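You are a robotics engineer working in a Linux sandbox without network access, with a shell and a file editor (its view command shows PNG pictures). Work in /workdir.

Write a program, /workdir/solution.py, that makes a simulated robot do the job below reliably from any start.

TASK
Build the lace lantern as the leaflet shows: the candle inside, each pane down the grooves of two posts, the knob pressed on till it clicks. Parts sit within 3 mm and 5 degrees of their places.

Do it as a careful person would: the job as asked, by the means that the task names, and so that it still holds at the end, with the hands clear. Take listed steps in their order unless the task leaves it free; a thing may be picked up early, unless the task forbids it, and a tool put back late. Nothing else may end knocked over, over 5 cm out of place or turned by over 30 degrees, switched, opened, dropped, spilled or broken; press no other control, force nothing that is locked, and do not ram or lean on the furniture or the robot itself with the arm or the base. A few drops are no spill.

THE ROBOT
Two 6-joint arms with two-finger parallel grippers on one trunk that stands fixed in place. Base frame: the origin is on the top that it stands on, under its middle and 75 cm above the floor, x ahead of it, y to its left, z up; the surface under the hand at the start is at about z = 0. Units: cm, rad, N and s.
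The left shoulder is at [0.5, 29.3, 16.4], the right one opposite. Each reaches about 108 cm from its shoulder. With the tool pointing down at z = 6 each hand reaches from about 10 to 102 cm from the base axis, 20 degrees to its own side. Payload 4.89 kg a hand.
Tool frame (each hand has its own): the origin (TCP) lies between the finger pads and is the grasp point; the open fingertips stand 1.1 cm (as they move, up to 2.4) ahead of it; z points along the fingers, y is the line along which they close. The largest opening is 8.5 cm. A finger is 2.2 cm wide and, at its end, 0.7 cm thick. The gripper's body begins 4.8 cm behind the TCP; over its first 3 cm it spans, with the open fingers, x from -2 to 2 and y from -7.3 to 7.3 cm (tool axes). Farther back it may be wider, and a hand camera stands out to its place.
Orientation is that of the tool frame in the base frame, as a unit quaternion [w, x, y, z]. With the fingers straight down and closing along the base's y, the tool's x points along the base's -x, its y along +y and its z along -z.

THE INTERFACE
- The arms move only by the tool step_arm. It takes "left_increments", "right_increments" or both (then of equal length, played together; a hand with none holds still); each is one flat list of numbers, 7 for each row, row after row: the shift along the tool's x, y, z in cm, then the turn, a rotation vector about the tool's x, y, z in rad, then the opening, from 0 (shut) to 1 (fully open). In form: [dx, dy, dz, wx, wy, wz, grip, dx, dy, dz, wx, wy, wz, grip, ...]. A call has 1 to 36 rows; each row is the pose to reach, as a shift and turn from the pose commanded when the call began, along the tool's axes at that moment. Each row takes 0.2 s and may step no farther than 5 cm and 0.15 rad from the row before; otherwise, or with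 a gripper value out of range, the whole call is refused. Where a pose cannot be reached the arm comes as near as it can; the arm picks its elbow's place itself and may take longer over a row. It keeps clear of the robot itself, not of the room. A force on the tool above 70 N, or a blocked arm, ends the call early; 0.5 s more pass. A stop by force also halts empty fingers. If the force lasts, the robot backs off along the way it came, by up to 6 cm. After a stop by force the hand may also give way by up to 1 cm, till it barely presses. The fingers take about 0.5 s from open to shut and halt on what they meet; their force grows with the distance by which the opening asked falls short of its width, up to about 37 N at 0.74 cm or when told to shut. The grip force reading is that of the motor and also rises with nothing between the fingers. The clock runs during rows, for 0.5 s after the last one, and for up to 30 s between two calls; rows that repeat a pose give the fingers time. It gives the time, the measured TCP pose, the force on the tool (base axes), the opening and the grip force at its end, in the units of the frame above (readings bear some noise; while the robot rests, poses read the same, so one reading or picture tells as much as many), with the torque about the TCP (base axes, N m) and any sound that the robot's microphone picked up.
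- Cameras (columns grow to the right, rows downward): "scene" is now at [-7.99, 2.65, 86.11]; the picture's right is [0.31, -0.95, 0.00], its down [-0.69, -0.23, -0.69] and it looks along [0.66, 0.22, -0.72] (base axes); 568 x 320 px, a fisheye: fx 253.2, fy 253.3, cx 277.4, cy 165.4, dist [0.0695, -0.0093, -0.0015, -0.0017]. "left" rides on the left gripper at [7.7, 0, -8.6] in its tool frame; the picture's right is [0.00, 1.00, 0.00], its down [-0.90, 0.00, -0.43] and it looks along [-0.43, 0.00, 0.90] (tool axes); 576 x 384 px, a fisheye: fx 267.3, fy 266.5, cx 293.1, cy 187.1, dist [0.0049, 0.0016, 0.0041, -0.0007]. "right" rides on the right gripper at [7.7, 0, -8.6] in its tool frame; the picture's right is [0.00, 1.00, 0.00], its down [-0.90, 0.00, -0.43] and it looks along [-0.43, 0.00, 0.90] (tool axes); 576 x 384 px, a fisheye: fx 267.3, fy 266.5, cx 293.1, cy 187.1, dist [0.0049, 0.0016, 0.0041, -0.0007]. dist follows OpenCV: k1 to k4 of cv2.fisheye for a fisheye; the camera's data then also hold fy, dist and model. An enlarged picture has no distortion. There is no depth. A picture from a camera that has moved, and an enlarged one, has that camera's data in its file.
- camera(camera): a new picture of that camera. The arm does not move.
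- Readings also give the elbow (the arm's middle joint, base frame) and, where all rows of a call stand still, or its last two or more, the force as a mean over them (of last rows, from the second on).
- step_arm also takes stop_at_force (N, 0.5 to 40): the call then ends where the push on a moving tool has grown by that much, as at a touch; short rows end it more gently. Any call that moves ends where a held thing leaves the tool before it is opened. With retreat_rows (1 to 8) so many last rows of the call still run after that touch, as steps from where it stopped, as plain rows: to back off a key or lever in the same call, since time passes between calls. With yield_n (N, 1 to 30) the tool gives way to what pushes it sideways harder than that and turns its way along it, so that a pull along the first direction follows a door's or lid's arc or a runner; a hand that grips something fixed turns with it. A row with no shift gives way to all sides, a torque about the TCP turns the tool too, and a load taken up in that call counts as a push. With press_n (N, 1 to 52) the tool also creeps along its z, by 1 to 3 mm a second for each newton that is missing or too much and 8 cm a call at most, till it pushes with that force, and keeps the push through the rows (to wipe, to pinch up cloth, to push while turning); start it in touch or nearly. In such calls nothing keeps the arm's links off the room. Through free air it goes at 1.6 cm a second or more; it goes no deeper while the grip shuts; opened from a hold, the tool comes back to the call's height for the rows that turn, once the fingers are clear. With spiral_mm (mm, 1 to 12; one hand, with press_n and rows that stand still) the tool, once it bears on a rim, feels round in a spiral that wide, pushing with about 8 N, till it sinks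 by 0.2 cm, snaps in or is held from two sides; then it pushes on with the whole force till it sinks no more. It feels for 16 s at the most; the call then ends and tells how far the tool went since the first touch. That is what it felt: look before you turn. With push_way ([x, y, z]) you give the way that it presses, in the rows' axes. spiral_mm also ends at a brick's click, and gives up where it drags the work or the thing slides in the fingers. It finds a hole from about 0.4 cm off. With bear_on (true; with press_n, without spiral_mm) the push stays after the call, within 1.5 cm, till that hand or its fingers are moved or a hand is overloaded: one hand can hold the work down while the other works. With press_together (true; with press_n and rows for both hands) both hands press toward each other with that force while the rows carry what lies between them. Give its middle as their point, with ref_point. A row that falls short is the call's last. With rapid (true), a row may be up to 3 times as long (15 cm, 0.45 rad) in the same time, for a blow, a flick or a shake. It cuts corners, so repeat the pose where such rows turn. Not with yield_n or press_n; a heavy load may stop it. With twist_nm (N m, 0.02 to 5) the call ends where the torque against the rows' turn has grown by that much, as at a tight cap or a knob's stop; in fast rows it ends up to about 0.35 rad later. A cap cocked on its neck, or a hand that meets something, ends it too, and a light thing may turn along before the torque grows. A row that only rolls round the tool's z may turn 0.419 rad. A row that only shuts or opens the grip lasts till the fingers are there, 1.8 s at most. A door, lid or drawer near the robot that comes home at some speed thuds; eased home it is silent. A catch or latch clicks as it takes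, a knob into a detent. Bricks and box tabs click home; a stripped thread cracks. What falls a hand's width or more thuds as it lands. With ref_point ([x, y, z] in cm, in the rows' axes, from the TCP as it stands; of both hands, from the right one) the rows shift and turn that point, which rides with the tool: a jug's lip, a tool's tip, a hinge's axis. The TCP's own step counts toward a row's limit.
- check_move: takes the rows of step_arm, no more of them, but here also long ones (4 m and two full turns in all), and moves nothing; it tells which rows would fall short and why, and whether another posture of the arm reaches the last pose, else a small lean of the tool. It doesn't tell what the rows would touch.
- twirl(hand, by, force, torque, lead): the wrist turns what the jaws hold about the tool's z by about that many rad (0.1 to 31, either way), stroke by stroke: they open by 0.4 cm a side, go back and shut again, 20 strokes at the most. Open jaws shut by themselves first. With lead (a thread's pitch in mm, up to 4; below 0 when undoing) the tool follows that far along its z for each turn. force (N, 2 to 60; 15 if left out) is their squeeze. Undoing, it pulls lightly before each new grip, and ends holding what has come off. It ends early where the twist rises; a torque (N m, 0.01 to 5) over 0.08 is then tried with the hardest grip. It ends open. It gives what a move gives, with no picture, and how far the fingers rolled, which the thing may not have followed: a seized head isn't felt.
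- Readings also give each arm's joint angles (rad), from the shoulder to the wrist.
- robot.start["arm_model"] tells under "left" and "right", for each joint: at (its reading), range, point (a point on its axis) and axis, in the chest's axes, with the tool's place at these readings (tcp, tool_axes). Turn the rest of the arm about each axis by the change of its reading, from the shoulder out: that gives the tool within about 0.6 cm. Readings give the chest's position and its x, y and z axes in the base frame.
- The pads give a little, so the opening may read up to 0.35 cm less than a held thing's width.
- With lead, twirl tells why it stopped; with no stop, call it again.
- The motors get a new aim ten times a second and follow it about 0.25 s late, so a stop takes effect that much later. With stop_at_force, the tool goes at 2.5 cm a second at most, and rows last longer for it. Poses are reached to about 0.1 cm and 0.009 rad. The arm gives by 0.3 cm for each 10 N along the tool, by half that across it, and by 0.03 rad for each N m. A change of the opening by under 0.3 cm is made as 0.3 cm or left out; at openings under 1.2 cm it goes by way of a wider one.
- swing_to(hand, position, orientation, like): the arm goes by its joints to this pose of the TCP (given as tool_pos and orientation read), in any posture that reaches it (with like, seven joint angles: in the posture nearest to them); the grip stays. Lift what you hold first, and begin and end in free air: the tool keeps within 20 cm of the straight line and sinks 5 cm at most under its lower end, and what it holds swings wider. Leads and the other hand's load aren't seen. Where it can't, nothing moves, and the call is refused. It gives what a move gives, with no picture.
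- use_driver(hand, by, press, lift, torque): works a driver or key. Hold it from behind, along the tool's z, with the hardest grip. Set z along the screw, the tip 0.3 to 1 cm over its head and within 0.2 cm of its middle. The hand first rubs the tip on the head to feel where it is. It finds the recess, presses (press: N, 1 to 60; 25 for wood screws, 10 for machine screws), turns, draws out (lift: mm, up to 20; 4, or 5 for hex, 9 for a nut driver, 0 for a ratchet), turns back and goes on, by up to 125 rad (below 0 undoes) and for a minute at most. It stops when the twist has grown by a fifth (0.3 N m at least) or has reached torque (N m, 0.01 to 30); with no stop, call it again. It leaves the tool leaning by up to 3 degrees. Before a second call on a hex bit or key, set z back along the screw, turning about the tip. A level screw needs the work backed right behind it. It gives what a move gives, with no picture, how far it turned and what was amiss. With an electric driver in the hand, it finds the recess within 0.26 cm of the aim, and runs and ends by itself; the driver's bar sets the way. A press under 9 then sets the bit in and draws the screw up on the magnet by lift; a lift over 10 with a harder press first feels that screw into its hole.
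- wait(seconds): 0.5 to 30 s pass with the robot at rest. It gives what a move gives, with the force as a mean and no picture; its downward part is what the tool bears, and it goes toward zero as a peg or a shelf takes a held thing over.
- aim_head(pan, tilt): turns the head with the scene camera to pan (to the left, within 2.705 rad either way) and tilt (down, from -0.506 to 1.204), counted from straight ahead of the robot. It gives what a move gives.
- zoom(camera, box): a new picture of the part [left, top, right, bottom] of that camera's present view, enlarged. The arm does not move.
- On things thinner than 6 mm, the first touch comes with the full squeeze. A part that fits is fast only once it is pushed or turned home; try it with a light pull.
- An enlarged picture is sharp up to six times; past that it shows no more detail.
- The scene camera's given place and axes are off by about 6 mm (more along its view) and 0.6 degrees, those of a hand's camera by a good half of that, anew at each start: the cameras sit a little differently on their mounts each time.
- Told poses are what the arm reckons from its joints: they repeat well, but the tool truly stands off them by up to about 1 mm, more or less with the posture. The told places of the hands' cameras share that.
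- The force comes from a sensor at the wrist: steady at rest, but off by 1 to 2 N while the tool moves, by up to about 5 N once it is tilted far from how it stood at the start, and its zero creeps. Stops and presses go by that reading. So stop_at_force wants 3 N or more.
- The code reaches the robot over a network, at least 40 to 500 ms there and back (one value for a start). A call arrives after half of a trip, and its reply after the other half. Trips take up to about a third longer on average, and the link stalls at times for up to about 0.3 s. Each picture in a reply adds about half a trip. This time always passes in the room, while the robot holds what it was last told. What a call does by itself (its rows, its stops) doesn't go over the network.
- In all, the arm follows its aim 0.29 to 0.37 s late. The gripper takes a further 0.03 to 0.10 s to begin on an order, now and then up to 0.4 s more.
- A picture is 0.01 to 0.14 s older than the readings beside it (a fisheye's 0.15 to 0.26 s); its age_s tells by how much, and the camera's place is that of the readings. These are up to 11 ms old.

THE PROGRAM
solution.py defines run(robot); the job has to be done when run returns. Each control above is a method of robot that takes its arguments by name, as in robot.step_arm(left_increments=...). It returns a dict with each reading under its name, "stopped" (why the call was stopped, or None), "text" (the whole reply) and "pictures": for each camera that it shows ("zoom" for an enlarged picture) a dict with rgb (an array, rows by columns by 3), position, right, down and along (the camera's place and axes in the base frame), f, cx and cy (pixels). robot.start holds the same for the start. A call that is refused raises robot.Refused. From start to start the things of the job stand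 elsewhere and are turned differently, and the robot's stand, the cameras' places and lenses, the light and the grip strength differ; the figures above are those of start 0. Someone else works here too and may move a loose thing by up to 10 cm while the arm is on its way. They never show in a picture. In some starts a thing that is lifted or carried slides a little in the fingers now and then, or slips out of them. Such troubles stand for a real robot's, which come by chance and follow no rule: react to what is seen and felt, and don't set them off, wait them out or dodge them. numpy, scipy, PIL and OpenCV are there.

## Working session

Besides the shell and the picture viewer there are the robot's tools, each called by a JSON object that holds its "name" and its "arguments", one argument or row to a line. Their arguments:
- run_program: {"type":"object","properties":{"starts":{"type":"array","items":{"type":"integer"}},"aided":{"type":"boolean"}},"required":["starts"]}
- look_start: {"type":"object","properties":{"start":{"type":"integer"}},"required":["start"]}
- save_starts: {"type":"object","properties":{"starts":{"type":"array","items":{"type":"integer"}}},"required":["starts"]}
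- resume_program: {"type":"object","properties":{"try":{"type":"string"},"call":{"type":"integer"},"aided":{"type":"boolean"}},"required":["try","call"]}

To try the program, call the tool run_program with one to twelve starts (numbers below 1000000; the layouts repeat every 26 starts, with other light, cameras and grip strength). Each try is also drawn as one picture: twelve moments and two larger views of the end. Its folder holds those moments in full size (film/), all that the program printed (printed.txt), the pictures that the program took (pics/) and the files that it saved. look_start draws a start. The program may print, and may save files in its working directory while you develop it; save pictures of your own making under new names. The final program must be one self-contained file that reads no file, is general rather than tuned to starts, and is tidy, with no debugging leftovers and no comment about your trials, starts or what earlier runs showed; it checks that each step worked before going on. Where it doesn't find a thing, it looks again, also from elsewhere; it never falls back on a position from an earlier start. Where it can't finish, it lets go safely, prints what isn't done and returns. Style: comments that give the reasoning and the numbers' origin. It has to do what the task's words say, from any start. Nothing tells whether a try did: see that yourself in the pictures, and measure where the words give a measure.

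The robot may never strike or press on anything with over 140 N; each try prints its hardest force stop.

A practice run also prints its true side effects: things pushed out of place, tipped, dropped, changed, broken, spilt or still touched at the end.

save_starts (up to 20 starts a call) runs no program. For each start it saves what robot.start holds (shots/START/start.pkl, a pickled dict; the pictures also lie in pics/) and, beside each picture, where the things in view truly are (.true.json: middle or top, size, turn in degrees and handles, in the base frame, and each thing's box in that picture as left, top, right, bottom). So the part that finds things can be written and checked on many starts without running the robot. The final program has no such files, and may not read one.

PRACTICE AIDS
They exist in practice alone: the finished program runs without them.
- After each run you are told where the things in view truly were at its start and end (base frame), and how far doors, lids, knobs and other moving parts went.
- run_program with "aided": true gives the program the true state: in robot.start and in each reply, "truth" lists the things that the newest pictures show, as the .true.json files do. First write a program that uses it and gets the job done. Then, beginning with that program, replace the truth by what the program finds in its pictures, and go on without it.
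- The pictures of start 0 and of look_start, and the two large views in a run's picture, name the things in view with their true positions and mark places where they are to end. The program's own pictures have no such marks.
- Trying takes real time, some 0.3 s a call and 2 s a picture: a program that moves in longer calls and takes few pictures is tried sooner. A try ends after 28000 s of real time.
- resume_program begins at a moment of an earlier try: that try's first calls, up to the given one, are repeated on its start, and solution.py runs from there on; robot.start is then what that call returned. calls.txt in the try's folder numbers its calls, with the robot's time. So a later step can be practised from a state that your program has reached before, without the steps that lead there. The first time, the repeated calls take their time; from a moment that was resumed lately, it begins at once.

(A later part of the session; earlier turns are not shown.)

```bash
cd /workdir/dev; cat p6_arm.py p7_room.py
```

```text
# --------------------------------------------------------------------------
# The robot: arms and cameras
# --------------------------------------------------------------------------

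class Trouble(Exception):
    """A step didn't go as planned; the robot looks again and has another go."""


class Stuck(Exception):
    """The job can't go on."""


# The camera mast between the arms: foot, bracket, leaning pole, and the stretch that elbows must give a wide berth.
MAST = [rod(np.zeros(3), 6 * UP, 4.6), block((-10, -2.8, 6), (7.4, 2.8, 11.5)),
        rod(np.array([0.0, 0, 11]), np.array([-10.0, 0, 83]), 4.5),
        rod(np.array([-7.0, 0, 38]), np.array([-9.0, 0, 56]), 7.0)]


class Arm:
    def __init__(self, robot, name):
        self.robot, self.name = robot, name
        root = np.add(robot.start["chest position"], robot.start["arm_model"][name]["point"][0])
        self.linkage = Linkage(1 if name == "right" else -1, root)
        self.note(robot.start)
        self.aim = self.T                   # the pose last commanded, from which rows are counted
        self.opening = self.width           # the opening asked of the fingers
        self.load, self.hold = None, None   # the piece in the hand and its pose in the tool frame
        self.grasp = self.held_width = self.partner = self.camera = None
        self.heard = ""                     # sounds picked up during its moves

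    def note(self, reply):
        w, x, y, z = reply[self.name + "_orientation"]
        self.T = pose(reply[self.name + "_tool_pos"], Rotation.from_quat([x, y, z, w]).as_rotvec())
        self.q = np.delete(reply[self.name + "_joint angles"], 2)
        self.width = reply[self.name + "_width"]
        self.force = np.array(reply[self.name + "_contact_force"])
        self.reply = reply

    def rows(self, poses):
        grip = min(self.opening / FULL_OPENING, 1.0)
        steps = [inverse(self.aim) @ T for T in poses]
        return {self.name + "_increments": [float(v) for T in steps for v in (*T[:3, 3], *turn_of(T), grip)]}

    def play(self, poses, checked=False, **options):
        """Runs one row for each pose. Returns why the robot stopped short, if it did."""
        poses = list(poses)
        while poses:
            # A call takes 36 rows, and its turns have to stay under half a turn.
            turned = np.cumsum([0] + [np.linalg.norm(turn_of(inverse(a) @ b)) for a, b in zip(poses, poses[1:36])])
            count = int(np.sum(turned < 2.8))
            try:
                if checked and not self.can(poses[:count]):
                    raise Trouble(f"the {self.name} arm can't take that way")
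                self.note(self.robot.step_arm(**self.rows(poses[:count]), **options))
            except self.robot.Refused as refusal:
                raise Trouble(f"a move was refused ({refusal})") from None
            self.reckon([self.aim, *poses[:count]])
            self.heard += f" {self.reply.get('heard', '')}"
            if self.load:
                self.mind_load()
            if self.reply["stopped"]:
                return self.reply["stopped"]
            poses = poses[count:]
        return None

    def mind_load(self):
        piece = self.load
        piece.T = self.T @ self.hold
        if self.width < min(self.held_width / 2, 0.4) or "left the tool" in (self.reply["stopped"] or ""):
            piece.astray, self.load = True, None
            raise Trouble(f"the {piece.kind.name} left the fingers")

    def reckon(self, poses):
        """Keeps track of the commanded pose. The tool comes to rest within 1 mm of it, now on this side
        and now on that, so a single reading only nudges the estimate."""
        if self.reply["stopped"]:
            way = np.vstack([between(a, b, 12) for a, b in zip(poses, poses[1:])])
            poses = [way[np.linalg.norm(way[:, :3, 3] - self.T[:3, 3], axis=1).argmin()]]
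        off = inverse(poses[-1]) @ self.T
        near = np.linalg.norm(off[:3, 3]) < 0.3 and np.linalg.norm(turn_of(off)) < 0.02
        self.aim = between(poses[-1], self.T, 6)[1] if near else self.T

    def follow(self, legs):
        """Travels along legs of joint rows, easing into and out of each."""
        pace, poses = 3.5 if self.load else 4.5, []
        for leg in legs:
            way = self.linkage.chain(leg)[0]
            # Rows needed: within the limits of 5 cm and 0.15 rad, and with no joint turning much faster.
            effort = np.cumsum([0] + [max(np.linalg.norm(b[:3, 3] - a[:3, 3]) / pace,
                                          np.linalg.norm(turn_of(inverse(a) @ b)) / 0.135, np.abs(turn).max() / 0.16)
                                      for a, b, turn in zip(way, way[1:], np.diff(leg, axis=0))])
            if effort[-1] > 0.01:
                count = int(np.ceil(effort[-1])) + 2
                speed = np.minimum(np.minimum(np.arange(count, 0, -1), np.arange(count) + 1) / 3, 1)
                marks = np.cumsum(speed) / speed.sum() * effort[-1]
                poses += list(self.linkage.chain(np.column_stack([np.interp(marks, effort, j) for j in leg.T]))[0])
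        if poses:
            self.expect(self.play(poses, checked=True), poses[-1])

    def can(self, poses):
        """Whether the controller, which also keeps the robot clear of itself, would follow these poses."""
        rows = self.rows(poses)
        turns = np.reshape(rows[self.name + "_increments"], (-1, 7))[:, 3:6]
        jumps = np.flatnonzero(np.linalg.norm(np.diff(turns, axis=0), axis=1) > 3)
        rows = self.rows(poses[:jumps[0] + 1]) if len(jumps) else rows
        return "fall short" not in self.robot.check_move(**rows)["text"]

    def expect(self, stopped, T):
        if stopped or np.linalg.norm(self.T[:3, 3] - T[:3, 3]) > 1.5:
            raise Trouble(f"the {self.name} arm stopped short ({stopped})")

    def line(self, T, pace):
        move = inverse(self.aim) @ T
        rows = max(np.linalg.norm(move[:3, 3]) / pace, np.linalg.norm(turn_of(move)) / 0.08)
        return list(between(self.aim, T, 2 + int(rows))[1:])

    def go(self, T, pace=2.0):
        """A straight move, at `pace` cm a row, and a row at rest for the arm to settle."""
        self.expect(self.play(self.line(T, pace) + [T]), T)

    def feel(self, T, force, pace):
        """A straight move that ends at a touch. Returns whether it did."""
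        return bool(self.play(self.line(T, pace), stop_at_force=force))

    def grip(self, opening):
        self.opening = opening
        self.play([self.aim])

    def screens(self):
        """The arm as it hides things from another camera."""
        middles, radii = self.linkage.spheres(self.q, hand_spheres(self.width))
        feet = [self.linkage.root * (1, 1, share) for share in (0, 0.3, 0.6, 1.1)]
        return Balls(np.vstack([middles[0], feet]), np.r_[radii + 0.5, np.full(4, 7.4)])

    def own_screens(self):
        """The arm as it hides things from its own camera: its inner links, the palm, and each finger's pad and links."""
        balls, tip, half = self.screens(), fingertip(self.width), self.width / 2
        inner = np.r_[:sum(LINK_SPHERES[:3]), -4:0]
        screens = [Balls(balls.middles[inner], balls.radii[inner]), Solid.box((-2, -4, -9), (1.5, 4, -5.3)).moved(self.T)]
        for T in (self.T, self.T @ pose(turn=(0, 0, np.pi))):
            screens += [Solid.box((-1.15, half + 0.03, tip - 3.9), (1.15, half + 1.1, tip + 0.05)).moved(T),
                        Solid.box((-2.0, half + 0.3, -9), (2.0, 7.5, tip - 3.6)).moved(T)]
        return screens


class Camera:
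    """The head's camera, or that of `arm`."""

    def __init__(self, robot, name, arms, arm=None):
        self.robot, self.name, self.arms, self.arm = robot, name, arms, arm
        self.mount = np.eye(4)      # how it truly sits, from how it is told to
        self.trust = 0.0            # how well that explains the pictures of the fingers, from 0 to 1
        self.table = None
        self.wide = self.dress(robot.start["pictures"][name])
        self.in_tool = inverse(arm.T) @ self.wide.told if arm else None
        self.table = self.wide.table = table_colour(self.wide)

    def dress(self, picture):
        view = View(picture, self.mount)
        view.table = self.table
        view.screens = [arm.screens() for arm in self.arms if arm is not self.arm]
        view.screens += self.arm.own_screens() if self.arm else []
        view.screens += [Balls(np.linspace((0, 0, 0), (-8, 0, 66), 16), np.full(16, 4.6)),
                         Solid.box((-10, -2.8, 6), (7.4, 2.8, 11.5))]
        return view

    def picture(self):
        self.wide = self.dress(self.robot.camera(camera=self.name)["pictures"][self.name])
        return self.wide

    def lens(self, T):
        """The wide view's geometry with the tool at T."""
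        self.wide.told = T @ self.in_tool
        self.wide.remount(self.mount)
        return self.wide

    def zoom(self, points, margin):
        """An enlarged picture of these points, with `margin` cm around them."""
        wide = self.lens(self.arm.T) if self.arm else self.wide
        pixels = wide.project(points)
        edge = margin * wide.pixels_per_cm(points.mean(0)) + 6
        middle = np.clip((pixels.min(0) + pixels.max(0)) / 2, 48, wide.size - 48)
        # Under 96 px, a box is enlarged beyond the six times that add detail.
        half = np.clip((pixels.max(0) - pixels.min(0)) / 2 + edge, 48, 230)
        box = np.r_[np.maximum(middle - half, 0), np.minimum(middle + half, wide.size)]
        return self.robot.zoom(camera=self.name, box=[int(v) for v in box])["pictures"]["zoom"]

    def enlarge(self, points, margin):
        return self.dress(self.zoom(points, margin))

    def calibrate(self):
        """Finds how a hand's camera truly sits, from pictures of the wide open fingers.

        It is told only within some 4 mm, and sockets take a post from 1.5 mm off."""
        T, pads = self.arm.T, Piece(PADS, self.arm.T)
        both = View(self.zoom(pads.points(), 0.3))
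        locate([pads], both, T, (0.9, 0.9, 0.9, 0, 0, 0), (), (0, 0, 0, 0.01, 0.01, 0.01))
        self.mount = inverse(both.told) @ T @ inverse(pads.T) @ both.told
        points = PADS.shape.points
        views = [View(self.zoom(carry(T, points[side * points[:, 1] > 0]), 0.4)) for side in (-1, 1)]

        def place(x):
            for view in views:
                view.remount(pose(x[:3], x[3:]))
            return [T, T]

        x = np.r_[self.mount[:3, 3], turn_of(self.mount)]
        for spread in (4, 2, 1):
            place(x)
            matches = [Match(view, PADS.shape, T, 2 * spread + 2) for view in views]
            x, _ = settle(matches, place, x, [0.5] * 3 + [0.01] * 3, spread)
        self.mount = pose(x[:3], x[3:])
        self.trust = min(match.misfit(T, 2.0)[1].mean() for match in matches)


# --------------------------------------------------------------------------
# The room: what stands where, how to find it, and how to get about
# --------------------------------------------------------------------------

def points_of(pieces):
    return np.vstack([piece.points() for piece in pieces])


class Room:
    def __init__(self, robot):
        self.robot = robot
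        self.arms = [Arm(robot, "left"), Arm(robot, "right")]
        for arm, partner in zip(self.arms, self.arms[::-1]):
            arm.partner, arm.camera = partner, Camera(robot, arm.name, self.arms, arm)
        self.head = Camera(robot, "scene", self.arms)
        self.pieces = []
        # Large things come first: once found, they rule out false hunches for the small ones.
        self.missing = [stock(kind, np.eye(4)) for kind in (LEAFLET, BASE, FRAME, RACK, BOARD, ROOF, CANDLE, CUP, KNOB)]
        self.wood = np.zeros(TABLE.shape[:2], np.float32)
        self.seen = np.zeros(TABLE.shape[:2], bool)
        self.corner = None
        self.chance = np.random.default_rng(0)

    def all(self, kind):
        return [piece for piece in self.pieces if piece.kind is kind]

    def others(self, pieces):
        return [piece for piece in self.pieces if piece not in pieces]

    def group(self, piece):
        """What moves along if the piece is moved: its holder, and then the parts in that."""
        holder = piece.holder or piece
        return [holder] + [other for other in self.pieces if other.holder is holder]

    def lantern(self):
        return self.group(self.all(BASE)[0])

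    def area(self):
        """The table's cells that lie inside the walls and within the arms' reach."""
        local = carry(inverse(self.corner), TABLE)
        return (local[..., 0] < 0) & (local[..., 1] > 0) & (np.linalg.norm(TABLE - (20, 0, 0), axis=2) < 72)

    # ---- looking for things

    def survey(self):
        for arm in self.arms:
            arm.camera.calibrate()
        # This tilt takes in the table from the arms' feet to the top of the leaflet.
        self.robot.aim_head(pan=0.0, tilt=1.1)
        self.scan(self.head)
        self.search()

    def scan(self, camera):
        """Looks for all that is missing in one wide picture, and checks each hunch in an enlarged one."""
        view = camera.picture()
        pixels = view.project(TABLE)
        free = uncovered(view, self.pieces)
        self.wood += sample((2 * view.colour("wood") - 1).astype(np.float32) * free, pixels) * (TABLE[..., 0] > 0)
        self.corner = table_corner(self.wood)
        for group in list(self.missing):
            for T in hunches(group, view, free, self.area()):
                move_together(group, T @ inverse(group[0].T))
                # Colour alone may be a slot off on a rack or board, and some way off on the leaflet.
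                if self.try_at(group, camera, 5 if group[0].kind in (RACK, BOARD, LEAFLET) else 2):
                    free = uncovered(view, self.pieces)
                    break
        # A cell counts as seen when a thing on it, some 4 cm across, would have shown.
        self.seen |= cv2.erode(sample(uncovered(view, self.all(LEAFLET)), pixels), np.ones((9, 9))) > 0.5

    def try_at(self, group, camera, reach):
        """Whether a missing group lies within `reach` cm of its poses; if so, it is entered where it is."""
        view = camera.enlarge(points_of(group), reach + 0.5)
        fit = locate_standing(group, view, reach, self.pieces)
        # The edges have to agree. Colour, which a glint can spoil, makes up for a middling fit.
        if fit < 0.45 or fit + 0.4 * coloured(group, view, self.pieces) < 0.68:
            return False
        self.lay_flat(group)
        self.pieces += group
        self.missing.remove(group)
        return True

    def search(self):
        """Looks from new places with the hands' cameras until nothing is missing."""
        for look in range(14):
            if not self.missing:
                return
            if look in (5, 10):
                self.seen[:] = False        # a glint may have disguised it: look at everything from other sides
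            for arm, legs in self.vantages():
                try:
                    arm.follow(legs)
                except Trouble:
                    continue
                self.scan(arm.camera)
                break
            if self.missing and look % 2:
                self.scan(self.head)
        if self.missing:
            raise Stuck("can't find the " + " or the ".join(group[0].kind.name for group in self.missing))

    def vantages(self):
        """Arms and their ways to postures that show much of the table not yet seen, best first."""
        cells = TABLE[::6, ::6][(self.area() & ~self.seen)[::6, ::6]]
        middle = np.mean([piece.T[:3, 3] for piece in self.pieces] or [(30, 0, 0)], 0)
        worth = np.exp(-np.linalg.norm(cells - middle, axis=1) / 20)
        # The shoulders sweep low enough to hit posts and panes, so they hardly turn till those are found.
        turn = 1.3 if self.all(BOARD) and self.all(RACK) else 0.02
        options = []
        for arm in self.arms:
            clearance, home = self.clearance(arm), arm.q
            allowed = np.minimum(clearance.spare(home), 0)
            for _ in range(150):
                lean, dip, swivel = self.chance.uniform((-0.7, -0.5, 1.1), (0.6, 0.5, 2.0))
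                elbow = self.chance.uniform(1.1, 1.9) - lean
                q = np.array([home[0] + self.chance.uniform(-turn, turn), lean, elbow, lean + elbow - dip, swivel,
                              self.chance.uniform(-2.8, 2.8)])
                (T,), _ = arm.linkage.chain(q)
                # Above the leaflet's height the hand is also clear of what isn't known yet.
                if T[2, 3] < 31 or not arm.linkage.sound(q) or np.any(clearance.spare(q) < allowed - 0.1):
                    continue
                lens = arm.camera.lens(T)
                balls, radii = arm.linkage.spheres(q, hand_spheres(arm.width)[2:])
                apart = np.r_[:sum(LINK_SPHERES[:4]), sum(LINK_SPHERES):len(radii)]
                lens.screens = [Balls(balls[0, apart], radii[apart] + 1), arm.partner.screens()]
                shown = lens.shows(cells, screens_of(self.all(LEAFLET))) & (unit(lens.eye - cells)[:, 2] > 0.6)
                options.append((worth[shown].sum() / (1 + 0.08 * np.abs(q - home).sum()), arm, clearance, q))
        for _, arm, clearance, q in sorted(options, key=lambda option: -option[0])[:25]:
            legs = clearance.route(arm.q, q, 10)
            if legs:
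                yield arm, legs

    def refind(self, group, camera):
        """Finds pieces that aren't where they were thought to be, beginning with the camera at hand."""
        self.pieces = self.others(group)
        self.missing.append(group)
        self.seen[:] = False
        if not self.try_at(group, camera, 11):
            self.scan(camera)
        if self.missing:
            self.scan(self.head)
        self.search()

    # ---- getting about

    def obstacles(self, arm, without=(), partner=True):
        walls = [block((0, -50, -5), (50, 250, 150), self.corner), block((-250, -50, -5), (50, 0, 150), self.corner)]
        blocks = [block((-100, -150, -10), (150, 150, 0)), *walls, *MAST, arm.partner.linkage.foot]
        blocks += [b for piece in self.pieces if piece not in without and piece is not arm.load for b in piece.blocks()]
        return blocks + (arm.partner.linkage.blocks(arm.partner.q) if partner else [])

    def clearance(self, arm, extra=()):
        """For travel as things stand."""
        load = carry(arm.hold, arm.load.kind.points) if arm.load else np.zeros((0, 3))
        widths = [arm.width] if arm.load else [arm.width, arm.opening]
        return Clearance(arm.linkage, self.obstacles(arm) + list(extra), widths, TRAVEL_MARGIN, load)

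    def travel(self, arm, T):
        goal = arm.linkage.joints(T)
        if goal is None:
            raise Trouble(f"the {arm.name} arm doesn't reach")
        legs = self.clearance(arm).route(arm.q, goal[0])
        if legs is None:
            # Perhaps it is the other arm that bars the way.
            alone = self.clearance(arm)
            alone.boxes = Boxes(self.obstacles(arm, partner=False))
            legs = alone.route(arm.q, goal[0])
            if legs is None:
                raise Trouble(f"the {arm.name} arm has no clear way")
            self.make_way(arm.partner, np.vstack(legs))
        arm.follow(legs)

    def make_way(self, arm, path, extra=()):
        """Moves an idle arm off the joint rows `path` that its partner is to take, and off the boxes `extra`."""
        middles, radii = arm.partner.linkage.spheres(path[::1 + len(path) // 150], hand_spheres(FULL_OPENING))

        def gap(q):
            return (Boxes(arm.linkage.blocks(q)).distances(middles).min(axis=(0, 2)) - radii).min()

        parked = self.clearance(arm, extra)
        if gap(arm.q) > 4 and not (extra and parked.spare(arm.q)[..., -1 - len(extra):-1].min() < 0):
            return
        options = []
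        for heading, lean, bend in itertools.product(np.arange(-1.6, 2.85, 0.2), (-0.75, -0.45, -0.1, 0.25), (1.2, 1.5, 1.8)):
            for roll in (arm.q[5], 0.0):
                q = np.array([heading, lean, bend - lean, bend, np.pi / 2, roll])
                if arm.linkage.chain(q)[0][0, 2, 3] > 29 and arm.linkage.sound(q) and parked.spare(q).min() > 0:
                    options.append((4 * max(9 - gap(q), 0) + np.abs(q - arm.q) @ (3, 2, 2, 0, 0, 0.5), gap(q), q))
                    break
        for _, room, q in sorted(options, key=lambda option: option[0])[:30]:
            legs = self.clearance(arm).route(arm.q, q, 20) if room > 2 else None
            if legs:
                return arm.follow(legs)
        raise Trouble(f"the {arm.name} arm can't make way")

    @staticmethod
    def lay_flat(pieces):
        """Sets a group back onto the table top, which a fit in one picture lets it leave a little."""
        T = pieces[0].T
        move_together(pieces, level(*T[:2, 3], 0, yaw_of(T)) @ inverse(T))
```

```bash
cd /workdir/dev; cat p8_plan.py p9_debug.py
```

```text
# --------------------------------------------------------------------------
# Planning: which arm takes which part, how, and to which seat
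# --------------------------------------------------------------------------

class Grasp:
    """The tool's pose T in a part's frame. The pinch lies `reach` ahead of the TCP, and the fingertips
    `bite` beyond it. Drawn back by `back`, the fingertips are 1.5 cm clear of the part."""

    def __init__(self, kind, width, pinch, lean, bite, cost):
        self.reach, self.cost = fingertip(width) - bite, cost
        self.T = pinch @ fingers_down((0, 0, 0), 0, lean) @ pose((0, 0, -self.reach))
        points = carry(inverse(self.T), kind.points)
        self.back = fingertip(width) - points[np.abs(points[:, 0]) < 3, 2].min() + 1.5


class Step:
    """One picture of the leaflet: how its parts are taken and where they go.

    pinches: points between the pads, in the part's frame; floor: how far down the part the fingertips go;
    width: the part's width there; gap: the open fingers' room on each side; rise: the lift that frees it
    from its store; hover: the height over its seat at which it is lined up; entered: the height under which
    it can only be in its guide; seats: its poses in the base's frame, with all turns that count as the same."""

    def __init__(self, kind, pinches, floor, width, gap, rise, hover, entered, seats):
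        self.kind, self.width, self.rise, self.seats = kind, width, rise, seats
        self.hover, self.entered = hover, entered
        self.opening = min(width + 2 * gap, FULL_OPENING)
        depth = pinches[0][2, 3] - floor
        # A leaning pad dips one corner (1.1 cm out, rounded by 0.4 cm), so it bites less and holds less surely.
        bites = {lean: min(depth, 0.4 + (depth - 0.4 - 0.7 * abs(np.sin(lean))) / np.cos(lean))
                 for lean in (0, -0.25, 0.25, -0.5, 0.5, -0.8, 0.8)}
        self.grasps = [Grasp(kind, width, pinch, lean, bite, 16 * abs(lean))
                       for pinch in pinches for lean, bite in bites.items()]


def turns(count, T=np.eye(4)):
    return [level(0, 0, 0, 2 * np.pi * index / count) @ T for index in range(count)]


def raised(z):
    return pose((0, 0, z))


STEPS = [
    Step(CUP, turns(12, raised(1.4)), floor=0.66, width=4.8, gap=1.2, rise=3, hover=1.5, entered=0.36,
         seats=turns(12, raised(1.65))),
    Step(CANDLE, turns(12, raised(3.1)), floor=1.4, width=3.8, gap=1.2, rise=3, hover=2.3, entered=0.6,
         seats=turns(12, raised(2.4))),
    Step(POST, turns(4, raised(11.6)), floor=9.7, width=1.8, gap=0.9, rise=4, hover=2.5, entered=0.8,
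         seats=turns(4, pose((-PITCH, -PITCH, 0.7)))),
    Step(PANE, turns(2, raised(10.0)), floor=8.1, width=0.3, gap=0.85, rise=5, hover=13.7, entered=4.0,
         seats=[T @ flip for T in turns(4, pose((0, -PITCH, BASE_TOP))) for flip in turns(2)]),
    Step(FRAME, [T @ flip for T in turns(4, pose((0, PITCH, 0.8))) for flip in turns(2)], floor=0.13, width=2.6,
         gap=1.1, rise=3, hover=2.2, entered=0.5, seats=turns(4, raised(POST_TOP))),
    Step(ROOF, turns(8, raised(5.3)), floor=4.25, width=2.6, gap=1.2, rise=3, hover=2.0, entered=0.45,
         seats=turns(4, raised(14.5))),
    Step(KNOB, turns(12, raised(2.0)), floor=0.5, width=2.75, gap=1.2, rise=3, hover=2.0, entered=0.55,
         seats=turns(12, raised(20.5))),
]
STEP_OF = {step.kind: step for step in STEPS}
FAR = 7.0       # the first look at a part is from this much farther back, to take in its surroundings
ABOVE = 3.0     # and the first look at its seat from this much above the hover, in case it has slid down


class Seat:
    """Where a part is to be put: at `place` in the frame of `holder`, or with none, on the bare table."""

    def __init__(self, holder, place, hover):
        self.holder, self.place, self.hover = holder, place, hover

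    def pose(self):
        return self.holder.T @ self.place if self.holder else self.place


class Plan:
    """`path` holds the joint rows that the arm will pass, for the other arm to keep off."""

    def __init__(self, arm, piece, grasp, seat, path):
        self.arm, self.piece, self.grasp, self.seat, self.path = arm, piece, grasp, seat, path
        self.step = STEP_OF[piece.kind]


class Planner:
    def __init__(self, room):
        self.room = room
        self.builders, self.last_arm = room.arms, None
        self.setbacks = 0           # failures in a row; each one shuffles the choice more

    def loose(self, step):
        return [piece for piece in self.room.all(step.kind) if not piece.built_in()]

    def free_seats(self, step, holder):
        if holder.kind is BASE:
            places, hover = step.seats, step.hover
        else:
            places, hover = [place @ T for place in holder.kind.holds[1] for T in turns(2)], step.rise - 1.5
        taken = [piece.place[:3, 3] for piece in self.room.group(holder)[1:] if piece.kind is step.kind]
        return [Seat(holder, place, hover) for place in places
                if not any(np.allclose(place[:3, 3], spot) for spot in taken)]

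    def pickups(self, arm, piece, blocks):
        """The grasps by which an arm can take a piece, or already holds it, with their costs and joint rows."""
        step = STEP_OF[piece.kind]
        if arm.load:
            arm.grasp.T = inverse(arm.hold)
            return [(arm.grasp, 0, arm.q[None])] if arm.load is piece else []
        clearance, found = Clearance(arm.linkage, blocks, [step.width, step.opening], 0.08), []
        for grasp in step.grasps:
            T = piece.T @ grasp.T
            cost, rows = clearance.rating([T @ raised(-grasp.back - FAR), T @ raised(-grasp.back), T,
                                           shifted(T, step.rise * UP)])
            if rows is not None:
                found.append((grasp, cost + grasp.cost, rows))
        return found

    def plan(self, arms, pieces, seats, extra=()):
        """The easiest way for one of the arms to take one of the pieces to one of the seats, or None.

        While it picks up, it also keeps off the boxes `extra`."""
        options = []
        for arm, piece in itertools.product(arms, pieces):
            step, rated = STEP_OF[piece.kind], {}
            blocks = self.room.obstacles(arm, [piece], partner=False)
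            clearance = Clearance(arm.linkage, blocks, [step.width, step.opening], 0.08)
            for (grasp, cost, pick), seat in itertools.product(self.pickups(arm, piece, blocks + list(extra)), seats):
                T = seat.pose() @ grasp.T
                key = tuple(np.rint(100 * T).ravel())
                if key not in rated:
                    rated[key] = clearance.rating([shifted(T, z * UP) for z in (seat.hover + ABOVE, seat.hover / 2, 0)])
                put_cost, put = rated[key]
                if put is not None:
                    # Turning the wrist and changing arms take time.
                    effort = abs(put[0, 5] - pick[0, 5]) + np.abs(pick[0] - arm.q) @ (1, 1, 1, 0, 0, 1)
                    total = cost + put_cost + 0.3 * effort + 3 * (arm is not self.last_arm)
                    total += 3 * self.setbacks * self.room.chance.random()
                    options.append((total, arm, piece, grasp, seat, blocks, pick, put))
        options.sort(key=lambda option: option[0])
        for _, arm, piece, grasp, seat, blocks, pick, put in options[:40]:
            load, width = carry(inverse(grasp.T), piece.kind.points), STEP_OF[piece.kind].width
            legs = Clearance(arm.linkage, blocks, [width], TRAVEL_MARGIN, load).route(pick[-1], put[0], 15)
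            if legs:
                return Plan(arm, piece, grasp, seat, np.vstack([pick, *legs, put]))
        return None

    def to_lantern(self, step, arms, extra=()):
        seats = self.free_seats(step, self.room.all(BASE)[0])
        return self.plan([arm for arm in arms if arm in self.builders], self.loose(step), seats, extra)

    def rehearse(self):
        """Plans the whole build. Returns the plans, and the pieces for which there is none."""
        before = [(piece, piece.T, piece.holder, piece.place) for piece in self.room.pieces]
        plans, awkward, last_arm, base = [], [], self.last_arm, self.room.all(BASE)[0]
        for step in STEPS:
            for _ in self.loose(step):
                plan = self.to_lantern(step, self.builders)
                if plan:
                    plans.append(plan)
                    plan.piece.seat(base, plan.seat.place)
                    self.last_arm = plan.arm
                else:
                    awkward.append(self.loose(step)[0])
                    awkward[-1].seat(base, self.free_seats(step, base)[0].place)
        for piece, *state in before:
            piece.T, piece.holder, piece.place = state
        self.last_arm = last_arm
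        return plans, awkward

    def finished_lantern(self):
        T = self.room.all(BASE)[0].T
        return [block((-6.5, -6.5, 0), (6.5, 6.5, 16.5), T), block((-3, -3, 0), (3, 3, 24), T)]

    def bare_spots(self, piece):
        """Places on the table with room for a piece: the roomiest first, and those on its way to the lantern."""
        room, radius = self.room, np.linalg.norm(piece.kind.points[:, :2], axis=1).max()
        bare = cv2.blur((room.wood > 0).astype(np.float32), (int(2 * (radius + 1) / CELL),) * 2) > 0.93
        spots = TABLE[::5, ::5][(bare & room.area())[::5, ::5]]
        fixtures = [b for other in room.others([piece]) for b in other.blocks()] + MAST[:2]
        gaps = Boxes(fixtures + [arm.linkage.foot for arm in room.arms]).distances(spots + 2 * UP).min(1) - radius
        halfway = (piece.T + room.all(BASE)[0].T)[:3, 3] / 2
        costs = 3 * np.maximum(6 - gaps, 0) + 0.2 * np.linalg.norm(spots - halfway, axis=1)
        return [spots[index] for index in np.argsort(costs) if gaps[index] > 1.5]

    def relay(self, piece, arms, onward=True):
        """A plan that puts a piece down where, if `onward`, a building arm can take it up again."""
        room, step = self.room, STEP_OF[piece.kind]
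        stores = [other for other in room.pieces if other.kind.holds[0] is piece.kind]
        if stores:
            return None if piece.holder in stores else self.plan(arms, [piece], self.free_seats(step, stores[0]))
        home, held = piece.T, [(arm, arm.load) for arm in room.arms]
        for spot in self.bare_spots(piece)[:60]:
            seats = [Seat(None, level(*spot, yaw_of(home)) @ T, 1.5) for T in turns(12)]
            for arm in room.arms:
                arm.load = None
            piece.T = seats[0].place
            rest = self.to_lantern(step, self.builders, self.finished_lantern()) if onward else None
            piece.T = home
            for arm, load in held:
                arm.load = load
            if not onward or rest and rest.grasp.cost < 5:
                plan = self.plan(arms, [piece], seats)
                if plan:
                    return plan
        return None


# ---- DEBUG
import time as _time, traceback as _tb, pickle as _pk
np.set_printoptions(precision=2, suppress=True, linewidth=170)
_S = {"n": 0, "clock": 0, "t0": _time.time(), "calls": 0, "pics": 0}
def _fmt(T): return f"[{T[0,3]:.2f} {T[1,3]:.2f} {T[2,3]:.2f} yaw {np.degrees(yaw_of(T)):.1f} tilt {np.degrees(min(tilt_of(T),np.pi-tilt_of(T))):.1f}]"
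_print = print
def _log(*a):
    with open("log.txt", "a") as f: _print(f"{_S['clock']:6.1f} c{_S['calls']}", *a, file=f)
def print(*a):
    _log(*a)
    if not str(a[0]).startswith(" "): _print(*a)
_S["depth"] = 0
def _spy_fit(name):
    inner = globals()[name]
    def outer(pieces, view, *a, **k):
        group = pieces if isinstance(pieces, list) else [pieces]
        before, mid = group[0].T, group[0].middle(); _S["depth"] += 1
        try: fit = inner(pieces, view, *a, **k)
        finally: _S["depth"] -= 1
        if _S["depth"]: return fit
        if name == "locate" and a[1][0] == 0.1: _S.setdefault("faces", []).append(round(float(fit), 2))
        if name == "locate" and a[1][0] == 0.1:
            if len(_S["faces"]) == 4: _log("  faces", _S.pop("faces"))
            return fit
        others = a[{"locate": 2, "follow_up": 2, "locate_standing": 1, "locate_stored": 0}[name]]
        _S["n"] += 1; frame = a[0] if name in ("locate", "follow_up") else before
        d = (group[0].middle() - mid) @ frame[:3, :3]; t = turn_of(group[0].T @ inverse(before)) @ frame[:3, :3]
        col = coloured(group, view, [p for p in others if p not in group]) if group[0].kind.colour and view.table is not None else 0
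        _log(f"  {name[-6:]}#{_S['n']} p{_S['pics']} {group[0].kind.name}x{len(group)} fit {fit:.2f} col {col:.2f} d {d} {(1000*t).round()} -> {_fmt(group[0].T)}")
        im = view.rgb[:, :, ::-1].copy()
        for m, p in zip(matches_of(group, view, 3, screens_of(others)), group):
            for u, w in zip(m.pixels, m.misfit(p.T, 1.5)[1]):
                cv2.circle(im, (int(u[0] * 8), int(u[1] * 8)), 10, (0, 255, 0) if w > 0.3 else (0, 0, 255), -1, cv2.LINE_AA, 3)
        cv2.imwrite(f"L{_S['n']:03d}.jpg", im)
        return fit
    globals()[name] = outer
for _n in ("locate", "follow_up", "locate_standing", "locate_stored"): _spy_fit(_n)
def _wrap(cls, name, show):
    inner = getattr(cls, name)
    def outer(self, *a, **k):
        _log(name, show(self, *a, **k))
        return inner(self, *a, **k)
    setattr(cls, name, outer)
_wrap(Job, "fetch", lambda s, p, r: f"{p.step.kind.name} {p.arm.name} {_fmt(p.piece.T @ p.grasp.T)}")
_wrap(Job, "deliver", lambda s, p: f"{p.step.kind.name} {p.arm.name} to {p.seat.holder and p.seat.holder.kind.name} width {p.arm.width} {_fmt(p.seat.pose() @ p.grasp.T)}")
_wrap(Room, "scan", lambda s, c: f"{c.name} missing {[g[0].kind.name for g in s.missing]}")
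_cal = Camera.calibrate
def _c(self):
    _cal(self); _log("mount", self.name, self.mount[:3, 3], 1000 * turn_of(self.mount), f"trust {self.trust:.2f}")
Camera.calibrate = _c
class _Spy:
    def __init__(self, robot): self._r = robot; self.start = robot.start; self.Refused = robot.Refused
    def __getattr__(self, name):
        f = getattr(self._r, name)
        def g(**k):
            r = f(**k); _S["calls"] += 1; _S["clock"] = r.get("clock", _S["clock"]); _S["pics"] += len(r.get("pictures") or {})
            if r.get("stopped") and "as much as was asked" not in r["stopped"]: _log("  STOP", r["stopped"])
            if name == "check_move" and "fall short" in r["text"]: _log("  CHECK", r["text"][:300])
            extra = {a: b for a, b in r.items() if a == "heard" or "out of reach" in a}
            if extra: _log("  EXTRA", extra)
            return r
        return g
class _P(_pk.Pickler):
    def persistent_id(self, o):
        if isinstance(o, _Spy): return ("robot",)
        if isinstance(o, Kind): return ("kind", o.name)
        if isinstance(o, Step): return ("step", o.kind.name)
        if isinstance(o, type) and globals().get(o.__name__) is o and o.__module__ == Job.__module__: return ("cls", o.__name__)
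        if isinstance(o, np.ndarray) and o.ndim == 3 and o.shape[2] == 3 and o.size > 1e5: return ("img",)
class _U(_pk.Unpickler):
    def persistent_load(self, p):
        if p[0] == "kind": return next(k for k in globals().values() if isinstance(k, Kind) and k.name == p[1])
        if p[0] == "step": return next(k for k in STEPS if k.kind.name == p[1])
        return self.robot if p[0] == "robot" else None if p[0] == "img" else globals()[p[1]]
_build_on = Job.build_on
def _pl(self):
    with open(f"state_{_S['calls']}.pkl", "wb") as f: _P(f).dump(self)
    _log(f"STATE {self.next_step() and self.next_step().kind.name}")
    return _build_on(self)
Job.build_on = _pl
_run = run
def run(robot):
    try:
        if robot.start["clock"] > 0:
            name, call = open("/workdir/dev/resume.txt").read().split()
            u = _U(open(f"/workdir/runs/{name}/state_{call}.pkl", "rb")); u.robot = _Spy(robot); _S["calls"] = int(call)
            job = u.load()
            Room.survey = Job.prepare = lambda self: None
            Job.__init__ = lambda self, robot: self.__dict__.update(job.__dict__)
        _run(_Spy(robot))
    except Exception: print(_tb.format_exc())
    print("END real", round(_time.time() - _S["t0"]), "cpu", round(_time.process_time()), "pics", _S["pics"])
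```

```bash
cd /workdir/dev; cat p8_job.py; cat ed.py st.py L.sh mont.py t_pane1.py
```

```text
# --------------------------------------------------------------------------
# The job
# --------------------------------------------------------------------------

# Where a part lands on the rim of its seat, the next tries are this far aside: about a socket's play.
NUDGES = [(0, 0), (0, 0), (0.12, 0.12), (-0.12, -0.12), (0.12, -0.12), (-0.12, 0.12)]


class Job:
    def __init__(self, robot):
        self.room = Room(robot)
        self.planner = Planner(self.room)

    # ---- looking closely

    def inspect(self, arm, group, reach):
        """Measures a thing at rest, or one stored part, with a hand's camera. If it has gone, finds it anew."""
        room, piece = self.room, group[0]
        view = arm.camera.enlarge(points_of(group), reach + 0.5)
        if piece.holder:
            fit = locate_stored(piece, view, room.others(group))
        else:
            fit = locate_standing(group, view, reach, room.others(group))
        # On bare wood, or on other things, outlines fit by 0.3 at the most.
        if fit < 0.4:
            room.refind(room.group(piece), arm.camera)
            raise Trouble(f"the {piece.kind.name} isn't where it was")
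        return view

    def face(self, post, view):
        """Turns a stored post's pose by the quarters that bring its grooves where the picture shows them."""
        first, fits = post.T, []
        for T in turns(4):
            post.T = first @ T
            fit = locate([post], view, post.T, (0.1, 0.1, 0, 0, 0, 0), self.room.others([post]), (0, 0, 0, 0, 0, 0.03))
            fits.append((fit, post.T, post.place @ T))
        _, post.T, post.place = max(fits, key=lambda fit: fit[0])

    def sight(self, plan, reach):
        """Measures the part in the hand and its holder in one picture, so that the camera's errors cancel."""
        room, arm, piece, holder = self.room, plan.arm, plan.piece, plan.seat.holder
        group = room.group(holder) if holder else []
        view = arm.camera.enlarge(points_of(group + [piece]), 1.5)
        # Between the pads a part can slide, mostly straight down, and swing; but it stays flat against them.
        slides = [(0, 0, 3.5, 0, 0, 0), (0.4, 0, 0.9, 0, 0.12, 0), (3.5, 0, 3.5, 0, 0.6, 0)]
        pinch = arm.T @ raised(arm.grasp.reach)
        if follow_up([piece], view, pinch, slides, group, (0.08, 0.08, 0.08, 0.006, 0.006, 0.02)) < 0.35:
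            piece.T = arm.T @ arm.hold
            raise Trouble(f"the {piece.kind.name} doesn't show in the hand")
        arm.hold = inverse(arm.T) @ piece.T
        slid = arm.hold @ arm.grasp.T
        if np.linalg.norm(slid[:3, 3]) > 1.5 or np.linalg.norm(turn_of(slid)) > 0.15:
            raise Trouble(f"the {piece.kind.name} has slid in the fingers")
        if holder and exposure(group, view, screens_of(room.others(group))) > 0.6:
            fit = follow_up(group, view, holder.T, [(reach, reach, 0, 0, 0, reach / 20)], room.others(group),
                            (0.1, 0.1, 0, 0, 0, 0.005))
            if fit < 0.3:
                room.refind(group, arm.camera)
                raise Trouble(f"the {holder.kind.name} isn't where it was")

    def outlook(self, plan):
        """A tool pose over the seat, or some way aside where the load would hide the holder from the camera."""
        room, arm = self.room, plan.arm
        T = self.over(plan, plan.seat.hover + ABOVE)
        for aside in (0, 3, -5, 6, -9) if plan.seat.holder else ():
            candidate = shifted(T, aside * unit(T[:3, 0] * (1, 1, 0)))
            lens = arm.camera.lens(candidate)
            lens.screens = Piece(plan.piece.kind, candidate @ arm.hold).solids()
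            if exposure(room.group(plan.seat.holder), lens, []) > 0.9 and (
                    not aside or room.clearance(arm).rating([candidate])[1] is not None):
                return candidate
        return T

    def confirm(self, arm, piece):
        """Whether a part that has been let go shows within 3 mm and 5 degrees of where it was put."""
        room, group = self.room, self.room.group(piece)
        view = arm.camera.enlarge(points_of(group), 1.0)
        if piece.holder:
            locate(group, view, group[0].T, (0.3, 0.3, 0, 0, 0, 0.02), room.others(group))
        meant, frame = piece.T, pose(piece.middle())
        fit = follow_up([piece], view, frame, [(0.5, 0.5, 1.5, 0, 0, 0)], room.others([piece]),
                        (0.15, 0.15, 0.15, 0.03, 0.03, 0.05 if piece.kind.period else 0))
        off, turn = piece.middle() - frame[:3, 3], np.linalg.norm(turn_of(inverse(meant) @ piece.T))
        piece.T = meant
        print(f"   confirm {piece.kind.name} fit {fit:.2f} off {off} turn {turn:.3f}")
        return fit > 0.35 and np.linalg.norm(off) < 0.3 and turn < np.radians(5)

    # ---- handling

    @staticmethod
    def over(plan, height, aside=(0, 0)):
        """The tool pose that holds the part so high over its seat."""
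        return shifted(plan.seat.pose(), (*aside, height)) @ inverse(plan.arm.hold)

    def fetch(self, plan, replan):
        """Takes up a part. `replan` chooses the grasp again once the part has been seen from near by."""
        room, arm, step = self.room, plan.arm, plan.step
        room.make_way(arm.partner, plan.path)
        arm.opening = step.opening
        room.travel(arm, plan.piece.T @ plan.grasp.T @ raised(-plan.grasp.back - FAR))
        group = room.group(plan.piece)
        view = self.inspect(arm, group, 2.0)
        room.lay_flat(group)
        for post in (piece for piece in group[1:] if piece.kind is POST):
            self.face(post, view)
        plan = replan()
        if plan is None:
            raise Trouble(f"the {step.kind.name} needs another plan")
        piece, grasp = plan.piece, plan.grasp
        room.make_way(arm.partner, plan.path)
        room.travel(arm, piece.T @ grasp.T @ raised(-grasp.back))
        self.inspect(arm, [piece], 0.6)

        T = piece.T @ grasp.T
        arm.go(T @ raised(1 - grasp.back))
        if arm.feel(T, 8, 0.5):
            arm.go(T @ raised(-grasp.back))
            raise Trouble(f"the fingers met something on their way to the {step.kind.name}")
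        arm.grip(0.0)
        # The pads give by up to 0.35 cm.
        if not step.width - min(0.45, 0.7 * step.width) < arm.width < step.width + 0.3:
            arm.grip(step.opening)
            arm.go(T @ raised(-grasp.back))
            raise Trouble(f"the fingers missed the {step.kind.name}")
        arm.load, arm.grasp, arm.hold, arm.held_width = piece, copy.copy(grasp), inverse(grasp.T), arm.width
        way = piece.T[:3, 2] if piece.holder else UP
        piece.holder = None
        arm.go(shifted(arm.aim, step.rise * way), 0.8)
        return plan

    def lower(self, plan, aside):
        """Feels a part down into its seat. Returns whether it has gone in."""
        arm, piece, hover = plan.arm, plan.piece, plan.seat.hover

        def proud():
            return piece.T[2, 3] - plan.seat.pose()[2, 3]

        arm.go(self.over(plan, hover - 0.3, aside), 0.5)
        # A long way down the grooves may go faster between its entry and its end.
        stages = [(hover - 2.5, 6, 0.2), (2.0, 8, 0.45)] if hover > 5 else []
        for height, force, pace in stages + [(-0.5, 6, 0.2)]:
            if arm.feel(self.over(plan, height, aside), force, pace):
                break
        print(f"   touched {piece.kind.name} proud {proud():.2f} aside {aside} force {arm.force}")
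        if proud() > min(plan.step.entered, hover - 1.2):
            return False
        if piece.kind is KNOB and plan.seat.holder:
            # Push fits want up to 30 N, and at that the arm gives by 0.9 cm.
            arm.heard = ""
            arm.feel(self.over(plan, -1.3, aside), 32, 0.08)
            return "snap" in arm.heard or "click" in arm.heard
        if proud() > 0.2:
            arm.feel(self.over(plan, -0.5, aside), 8, 0.15)
            print(f"   pushed proud {proud():.2f} force {arm.force}")
        return True

    def release(self, arm):
        step, arm.load = STEP_OF[arm.load.kind], None
        arm.grip(step.opening)
        arm.go(arm.aim @ raised(-arm.grasp.back - 1), 1.2)

    def deliver(self, plan):
        """Brings the part in the hand to its seat and lets it go there."""
        room, arm, piece, seat = self.room, plan.arm, plan.piece, plan.seat
        room.make_way(arm.partner, plan.path)
        room.travel(arm, self.outlook(plan))
        self.sight(plan, 1.0)
        arm.go(self.over(plan, seat.hover), 0.8)
        for aside in NUDGES:
            self.sight(plan, 0.3)
            if self.lower(plan, aside):
                break
            arm.go(self.over(plan, seat.hover, aside), 0.5)
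        else:
            raise Trouble(f"the {piece.kind.name} doesn't go home")
        self.release(arm)
        piece.T, piece.holder, piece.place = seat.pose(), seat.holder, seat.place
        if not self.confirm(arm, piece):
            piece.astray = True
            raise Trouble(f"the {piece.kind.name} doesn't show in its place")

    def carry_out(self, plan, replan):
        self.planner.last_arm = plan.arm
        self.deliver(plan if plan.arm.load else self.fetch(plan, replan))

    # ---- the whole

    def free_to_act(self):
        """The arm that still holds a part, or else both."""
        return [arm for arm in self.room.arms if arm.load] or self.room.arms

    def relay(self, piece):
        """Moves a part to where a building arm can take it."""
        plan = self.planner.relay(piece, self.free_to_act())
        if plan is None:
            raise Trouble(f"no arm can bring the {piece.kind.name} to the lantern")
        self.carry_out(plan, lambda: self.planner.relay(piece, [plan.arm]))

    def next_step(self):
        return next((step for step in STEPS if self.planner.loose(step)), None)

    def build_on(self):
        """Does the leaflet's next step for one part."""
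        step, arms = self.next_step(), self.free_to_act()
        if step is None:
            return
        plan = self.planner.to_lantern(step, arms)
        if plan is None:
            self.relay(arms[0].load or self.room.chance.choice(self.planner.loose(step)))
        else:
            self.carry_out(plan, lambda: self.planner.to_lantern(step, [plan.arm]))

    def recover(self, piece):
        raise Stuck(f"the {piece.kind.name} is lost")

    def persist(self, action):
        """Repeats an action till it goes through, first finding whatever a failed try has lost."""
        for self.planner.setbacks in range(8):
            try:
                self.room.search()
                for piece in [piece for piece in self.room.pieces if piece.astray]:
                    self.recover(piece)
                return action()
            except Trouble as trouble:
                reason = str(trouble)
                print(f"Trying again: {reason}.")
        raise Stuck(reason)

    def prepare(self):
        """An arm whose shoulder would sweep through the lantern doesn't build. It hands over what the
        other can't reach, and stands aside while it still can."""
        room, planner = self.room, self.planner
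        middle = room.all(BASE)[0].T[:2, 3]
        planner.builders = [arm for arm in room.arms
                            if np.linalg.norm(middle - arm.linkage.root[:2]) > SHOULDER_SWEEP + 10.5]
        plans, awkward = planner.rehearse()
        for piece in awkward:
            self.persist(lambda: self.relay(piece))
        path = np.vstack([plan.path for plan in (planner.rehearse()[0] if awkward else plans)])
        for arm in room.arms:
            if arm not in planner.builders:
                self.persist(lambda: room.make_way(arm, path, planner.finished_lantern()))

    def build(self):
        # Thirteen parts, and some to spare for relays.
        for _ in range(25):
            if self.next_step() is None:
                return
            self.persist(self.build_on)
        raise Stuck("the parts don't stay in their places")

    def let_go(self, arm):
        """Puts down what a hand still holds: in its store or on bare table, or else right below."""
        with contextlib.suppress(Trouble):
            plan = self.planner.relay(arm.load, [arm], onward=False)
            if plan:
                self.deliver(plan)
        if arm.load:
            with contextlib.suppress(Trouble):
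                arm.feel(shifted(arm.aim, -(arm.load.points()[:, 2].min() + 0.5) * UP), 4, 0.3)
                self.release(arm)

    def stand_back(self):
        """Raises the hand that worked last well clear of the lantern."""
        arm = self.planner.last_arm
        for away in (12 * UP, 7 * UP, -7 * arm.T[:3, 2]) if arm else ():
            with contextlib.suppress(Trouble):
                return self.room.travel(arm, shifted(arm.T, away))

    def undone(self):
        return [step.kind.name for step in STEPS
                if sum(piece.built_in() and not piece.astray for piece in self.room.all(step.kind)) <
                (4 if step.kind in (POST, PANE) else 1)]

    def run(self):
        try:
            self.room.survey()
            self.prepare()
            self.build()
        except (Stuck, Trouble) as reason:
            for arm in self.room.arms:
                if arm.load:
                    self.let_go(arm)
            print(f"Stopped: {reason}.")
        self.stand_back()
        undone = self.undone()
        print(f"Not built in: {', '.join(undone)}." if undone else "The lantern is built, and the knob has clicked.")


def run(robot):
    Job(robot).run()
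def sub(f, a, b):
    f='/workdir/dev/'+f; s=open(f).read(); assert s.count(a)==1, (f,a,s.count(a)); open(f,'w').write(s.replace(a,b))
def cut(f, a, b, new):
    """replace from marker a up to (not including) marker b"""
    f='/workdir/dev/'+f; s=open(f).read(); assert s.count(a)==1,(f,a,s.count(a)); i=s.index(a); j=s.index(b,i+1) if b else len(s); open(f,'w').write(s[:i]+new+s[j:])
from lib import *
import pickle
class U(pickle.Unpickler):
    def persistent_load(self,p):
        if p[0]=='kind': return next(k for k in globals().values() if isinstance(k,Kind) and k.name==p[1])
        if p[0]=='step': return next(k for k in STEPS if k.kind.name==p[1])
        return None if p[0] in('robot','img') else globals()[p[1]]
def state(run,call): return U(open(f'/workdir/runs/{run}/state_{call}.pkl','rb')).load()
#!/bin/bash
# L.sh run cols size n n n
d=$(ls -d /workdir/runs/$1*); c=$2; s=$3; shift 3
python3 /workdir/dev/mont.py m1 $c $s 0 $(for n in "$@"; do printf "$d/L%03d.jpg " $n; done)
import sys
from PIL import Image, ImageDraw
def mont(out,files,cols=3,size=576,rot=False):
    ims=[Image.open(f).convert('RGB') for f in files]
    h=max(int(im.size[1]*size/im.size[0]) for im in ims)
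    M=Image.new('RGB',(size*cols,h*((len(files)+cols-1)//cols)))
    for i,(f,im) in enumerate(zip(files,ims)):
        if rot: im=im.rotate(180)
        im=im.resize((size,int(im.size[1]*size/im.size[0])),Image.LANCZOS)
        ImageDraw.Draw(im).text((4,4),'/'.join(f.split('/')[-2:]),fill=(255,255,0))
        M.paste(im,(size*(i%cols),h*(i//cols)))
    M.save(out)
if __name__=='__main__':
    a=sys.argv[1:]
    mont('/workdir/pics/'+a[0]+'.png',a[4:],int(a[1]),int(a[2]),int(a[3]))
from lib import *
import pickle
data=pickle.load(open('panes.pkl','rb'))
g=STEP_OF[PANE].grasps[0]; hold=inverse(g.T)
for r in data:
    st=int(r['name'][:2].replace('t','')); S=start(st) if st<26 else None
    v=View(r['pic'],r['mount']); v.table=r['table']
    arm='left' if abs(r['mount'][0,3])>99 else None
    # true in_tool of this start
    best=None
    for a in ('left','right'):
        l=[x for x in open(f'/workdir/runs/022_start{st}/log.txt') if f'mount {a}' in x][0]
        if f"{r['mount'][0,3]:.2f}".lstrip('-') in l and f"{abs(r['mount'][1,3]):.2f}".rstrip('0') in l: best=a
    w,x,y,z=S[best+'_orientation']; T0=pose(S[best+'_tool_pos'],Rotation.from_quat([x,y,z,w]).as_rotvec())
    off=(inverse(T0)@View(S['pictures'][best]).told)[:3,3]
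    T=r['T'].copy(); T[:3,3]=v.told[:3,3]-T[:3,:3]@off
    v.screens=[Solid.box((-2, -4, -9), (1.5, 4, -5.3)).moved(T)]
    p=Piece(PANE,T@hold); T1=p.T
    frame=T@raised(g.reach)@pose(turn=(0,np.pi,0))
    t=time.time(); locate_edge_on(p,v,frame); d=inverse(frame)@p.T@inverse(T1)@frame
    bot=(inverse(T1)@p.T)[0,3]
    fit=locate([p],v,frame,np.zeros(6),[],(0.08, 0.08, 0.08, 0.006, 0.006, 0.02)); e=inverse(frame)@p.T@inverse(T1)@frame
    print(r['name'],r['proud'],off.round(1),d[[0,2],3].round(2),round(turn_of(d)[1],3),'bottom',round(bot,2),'|',round(fit,2),e[:3,3].round(2),round(turn_of(e)[1],3),'bottom',round((inverse(T1)@p.T)[0,3],2),round(time.time()-t,1))
```

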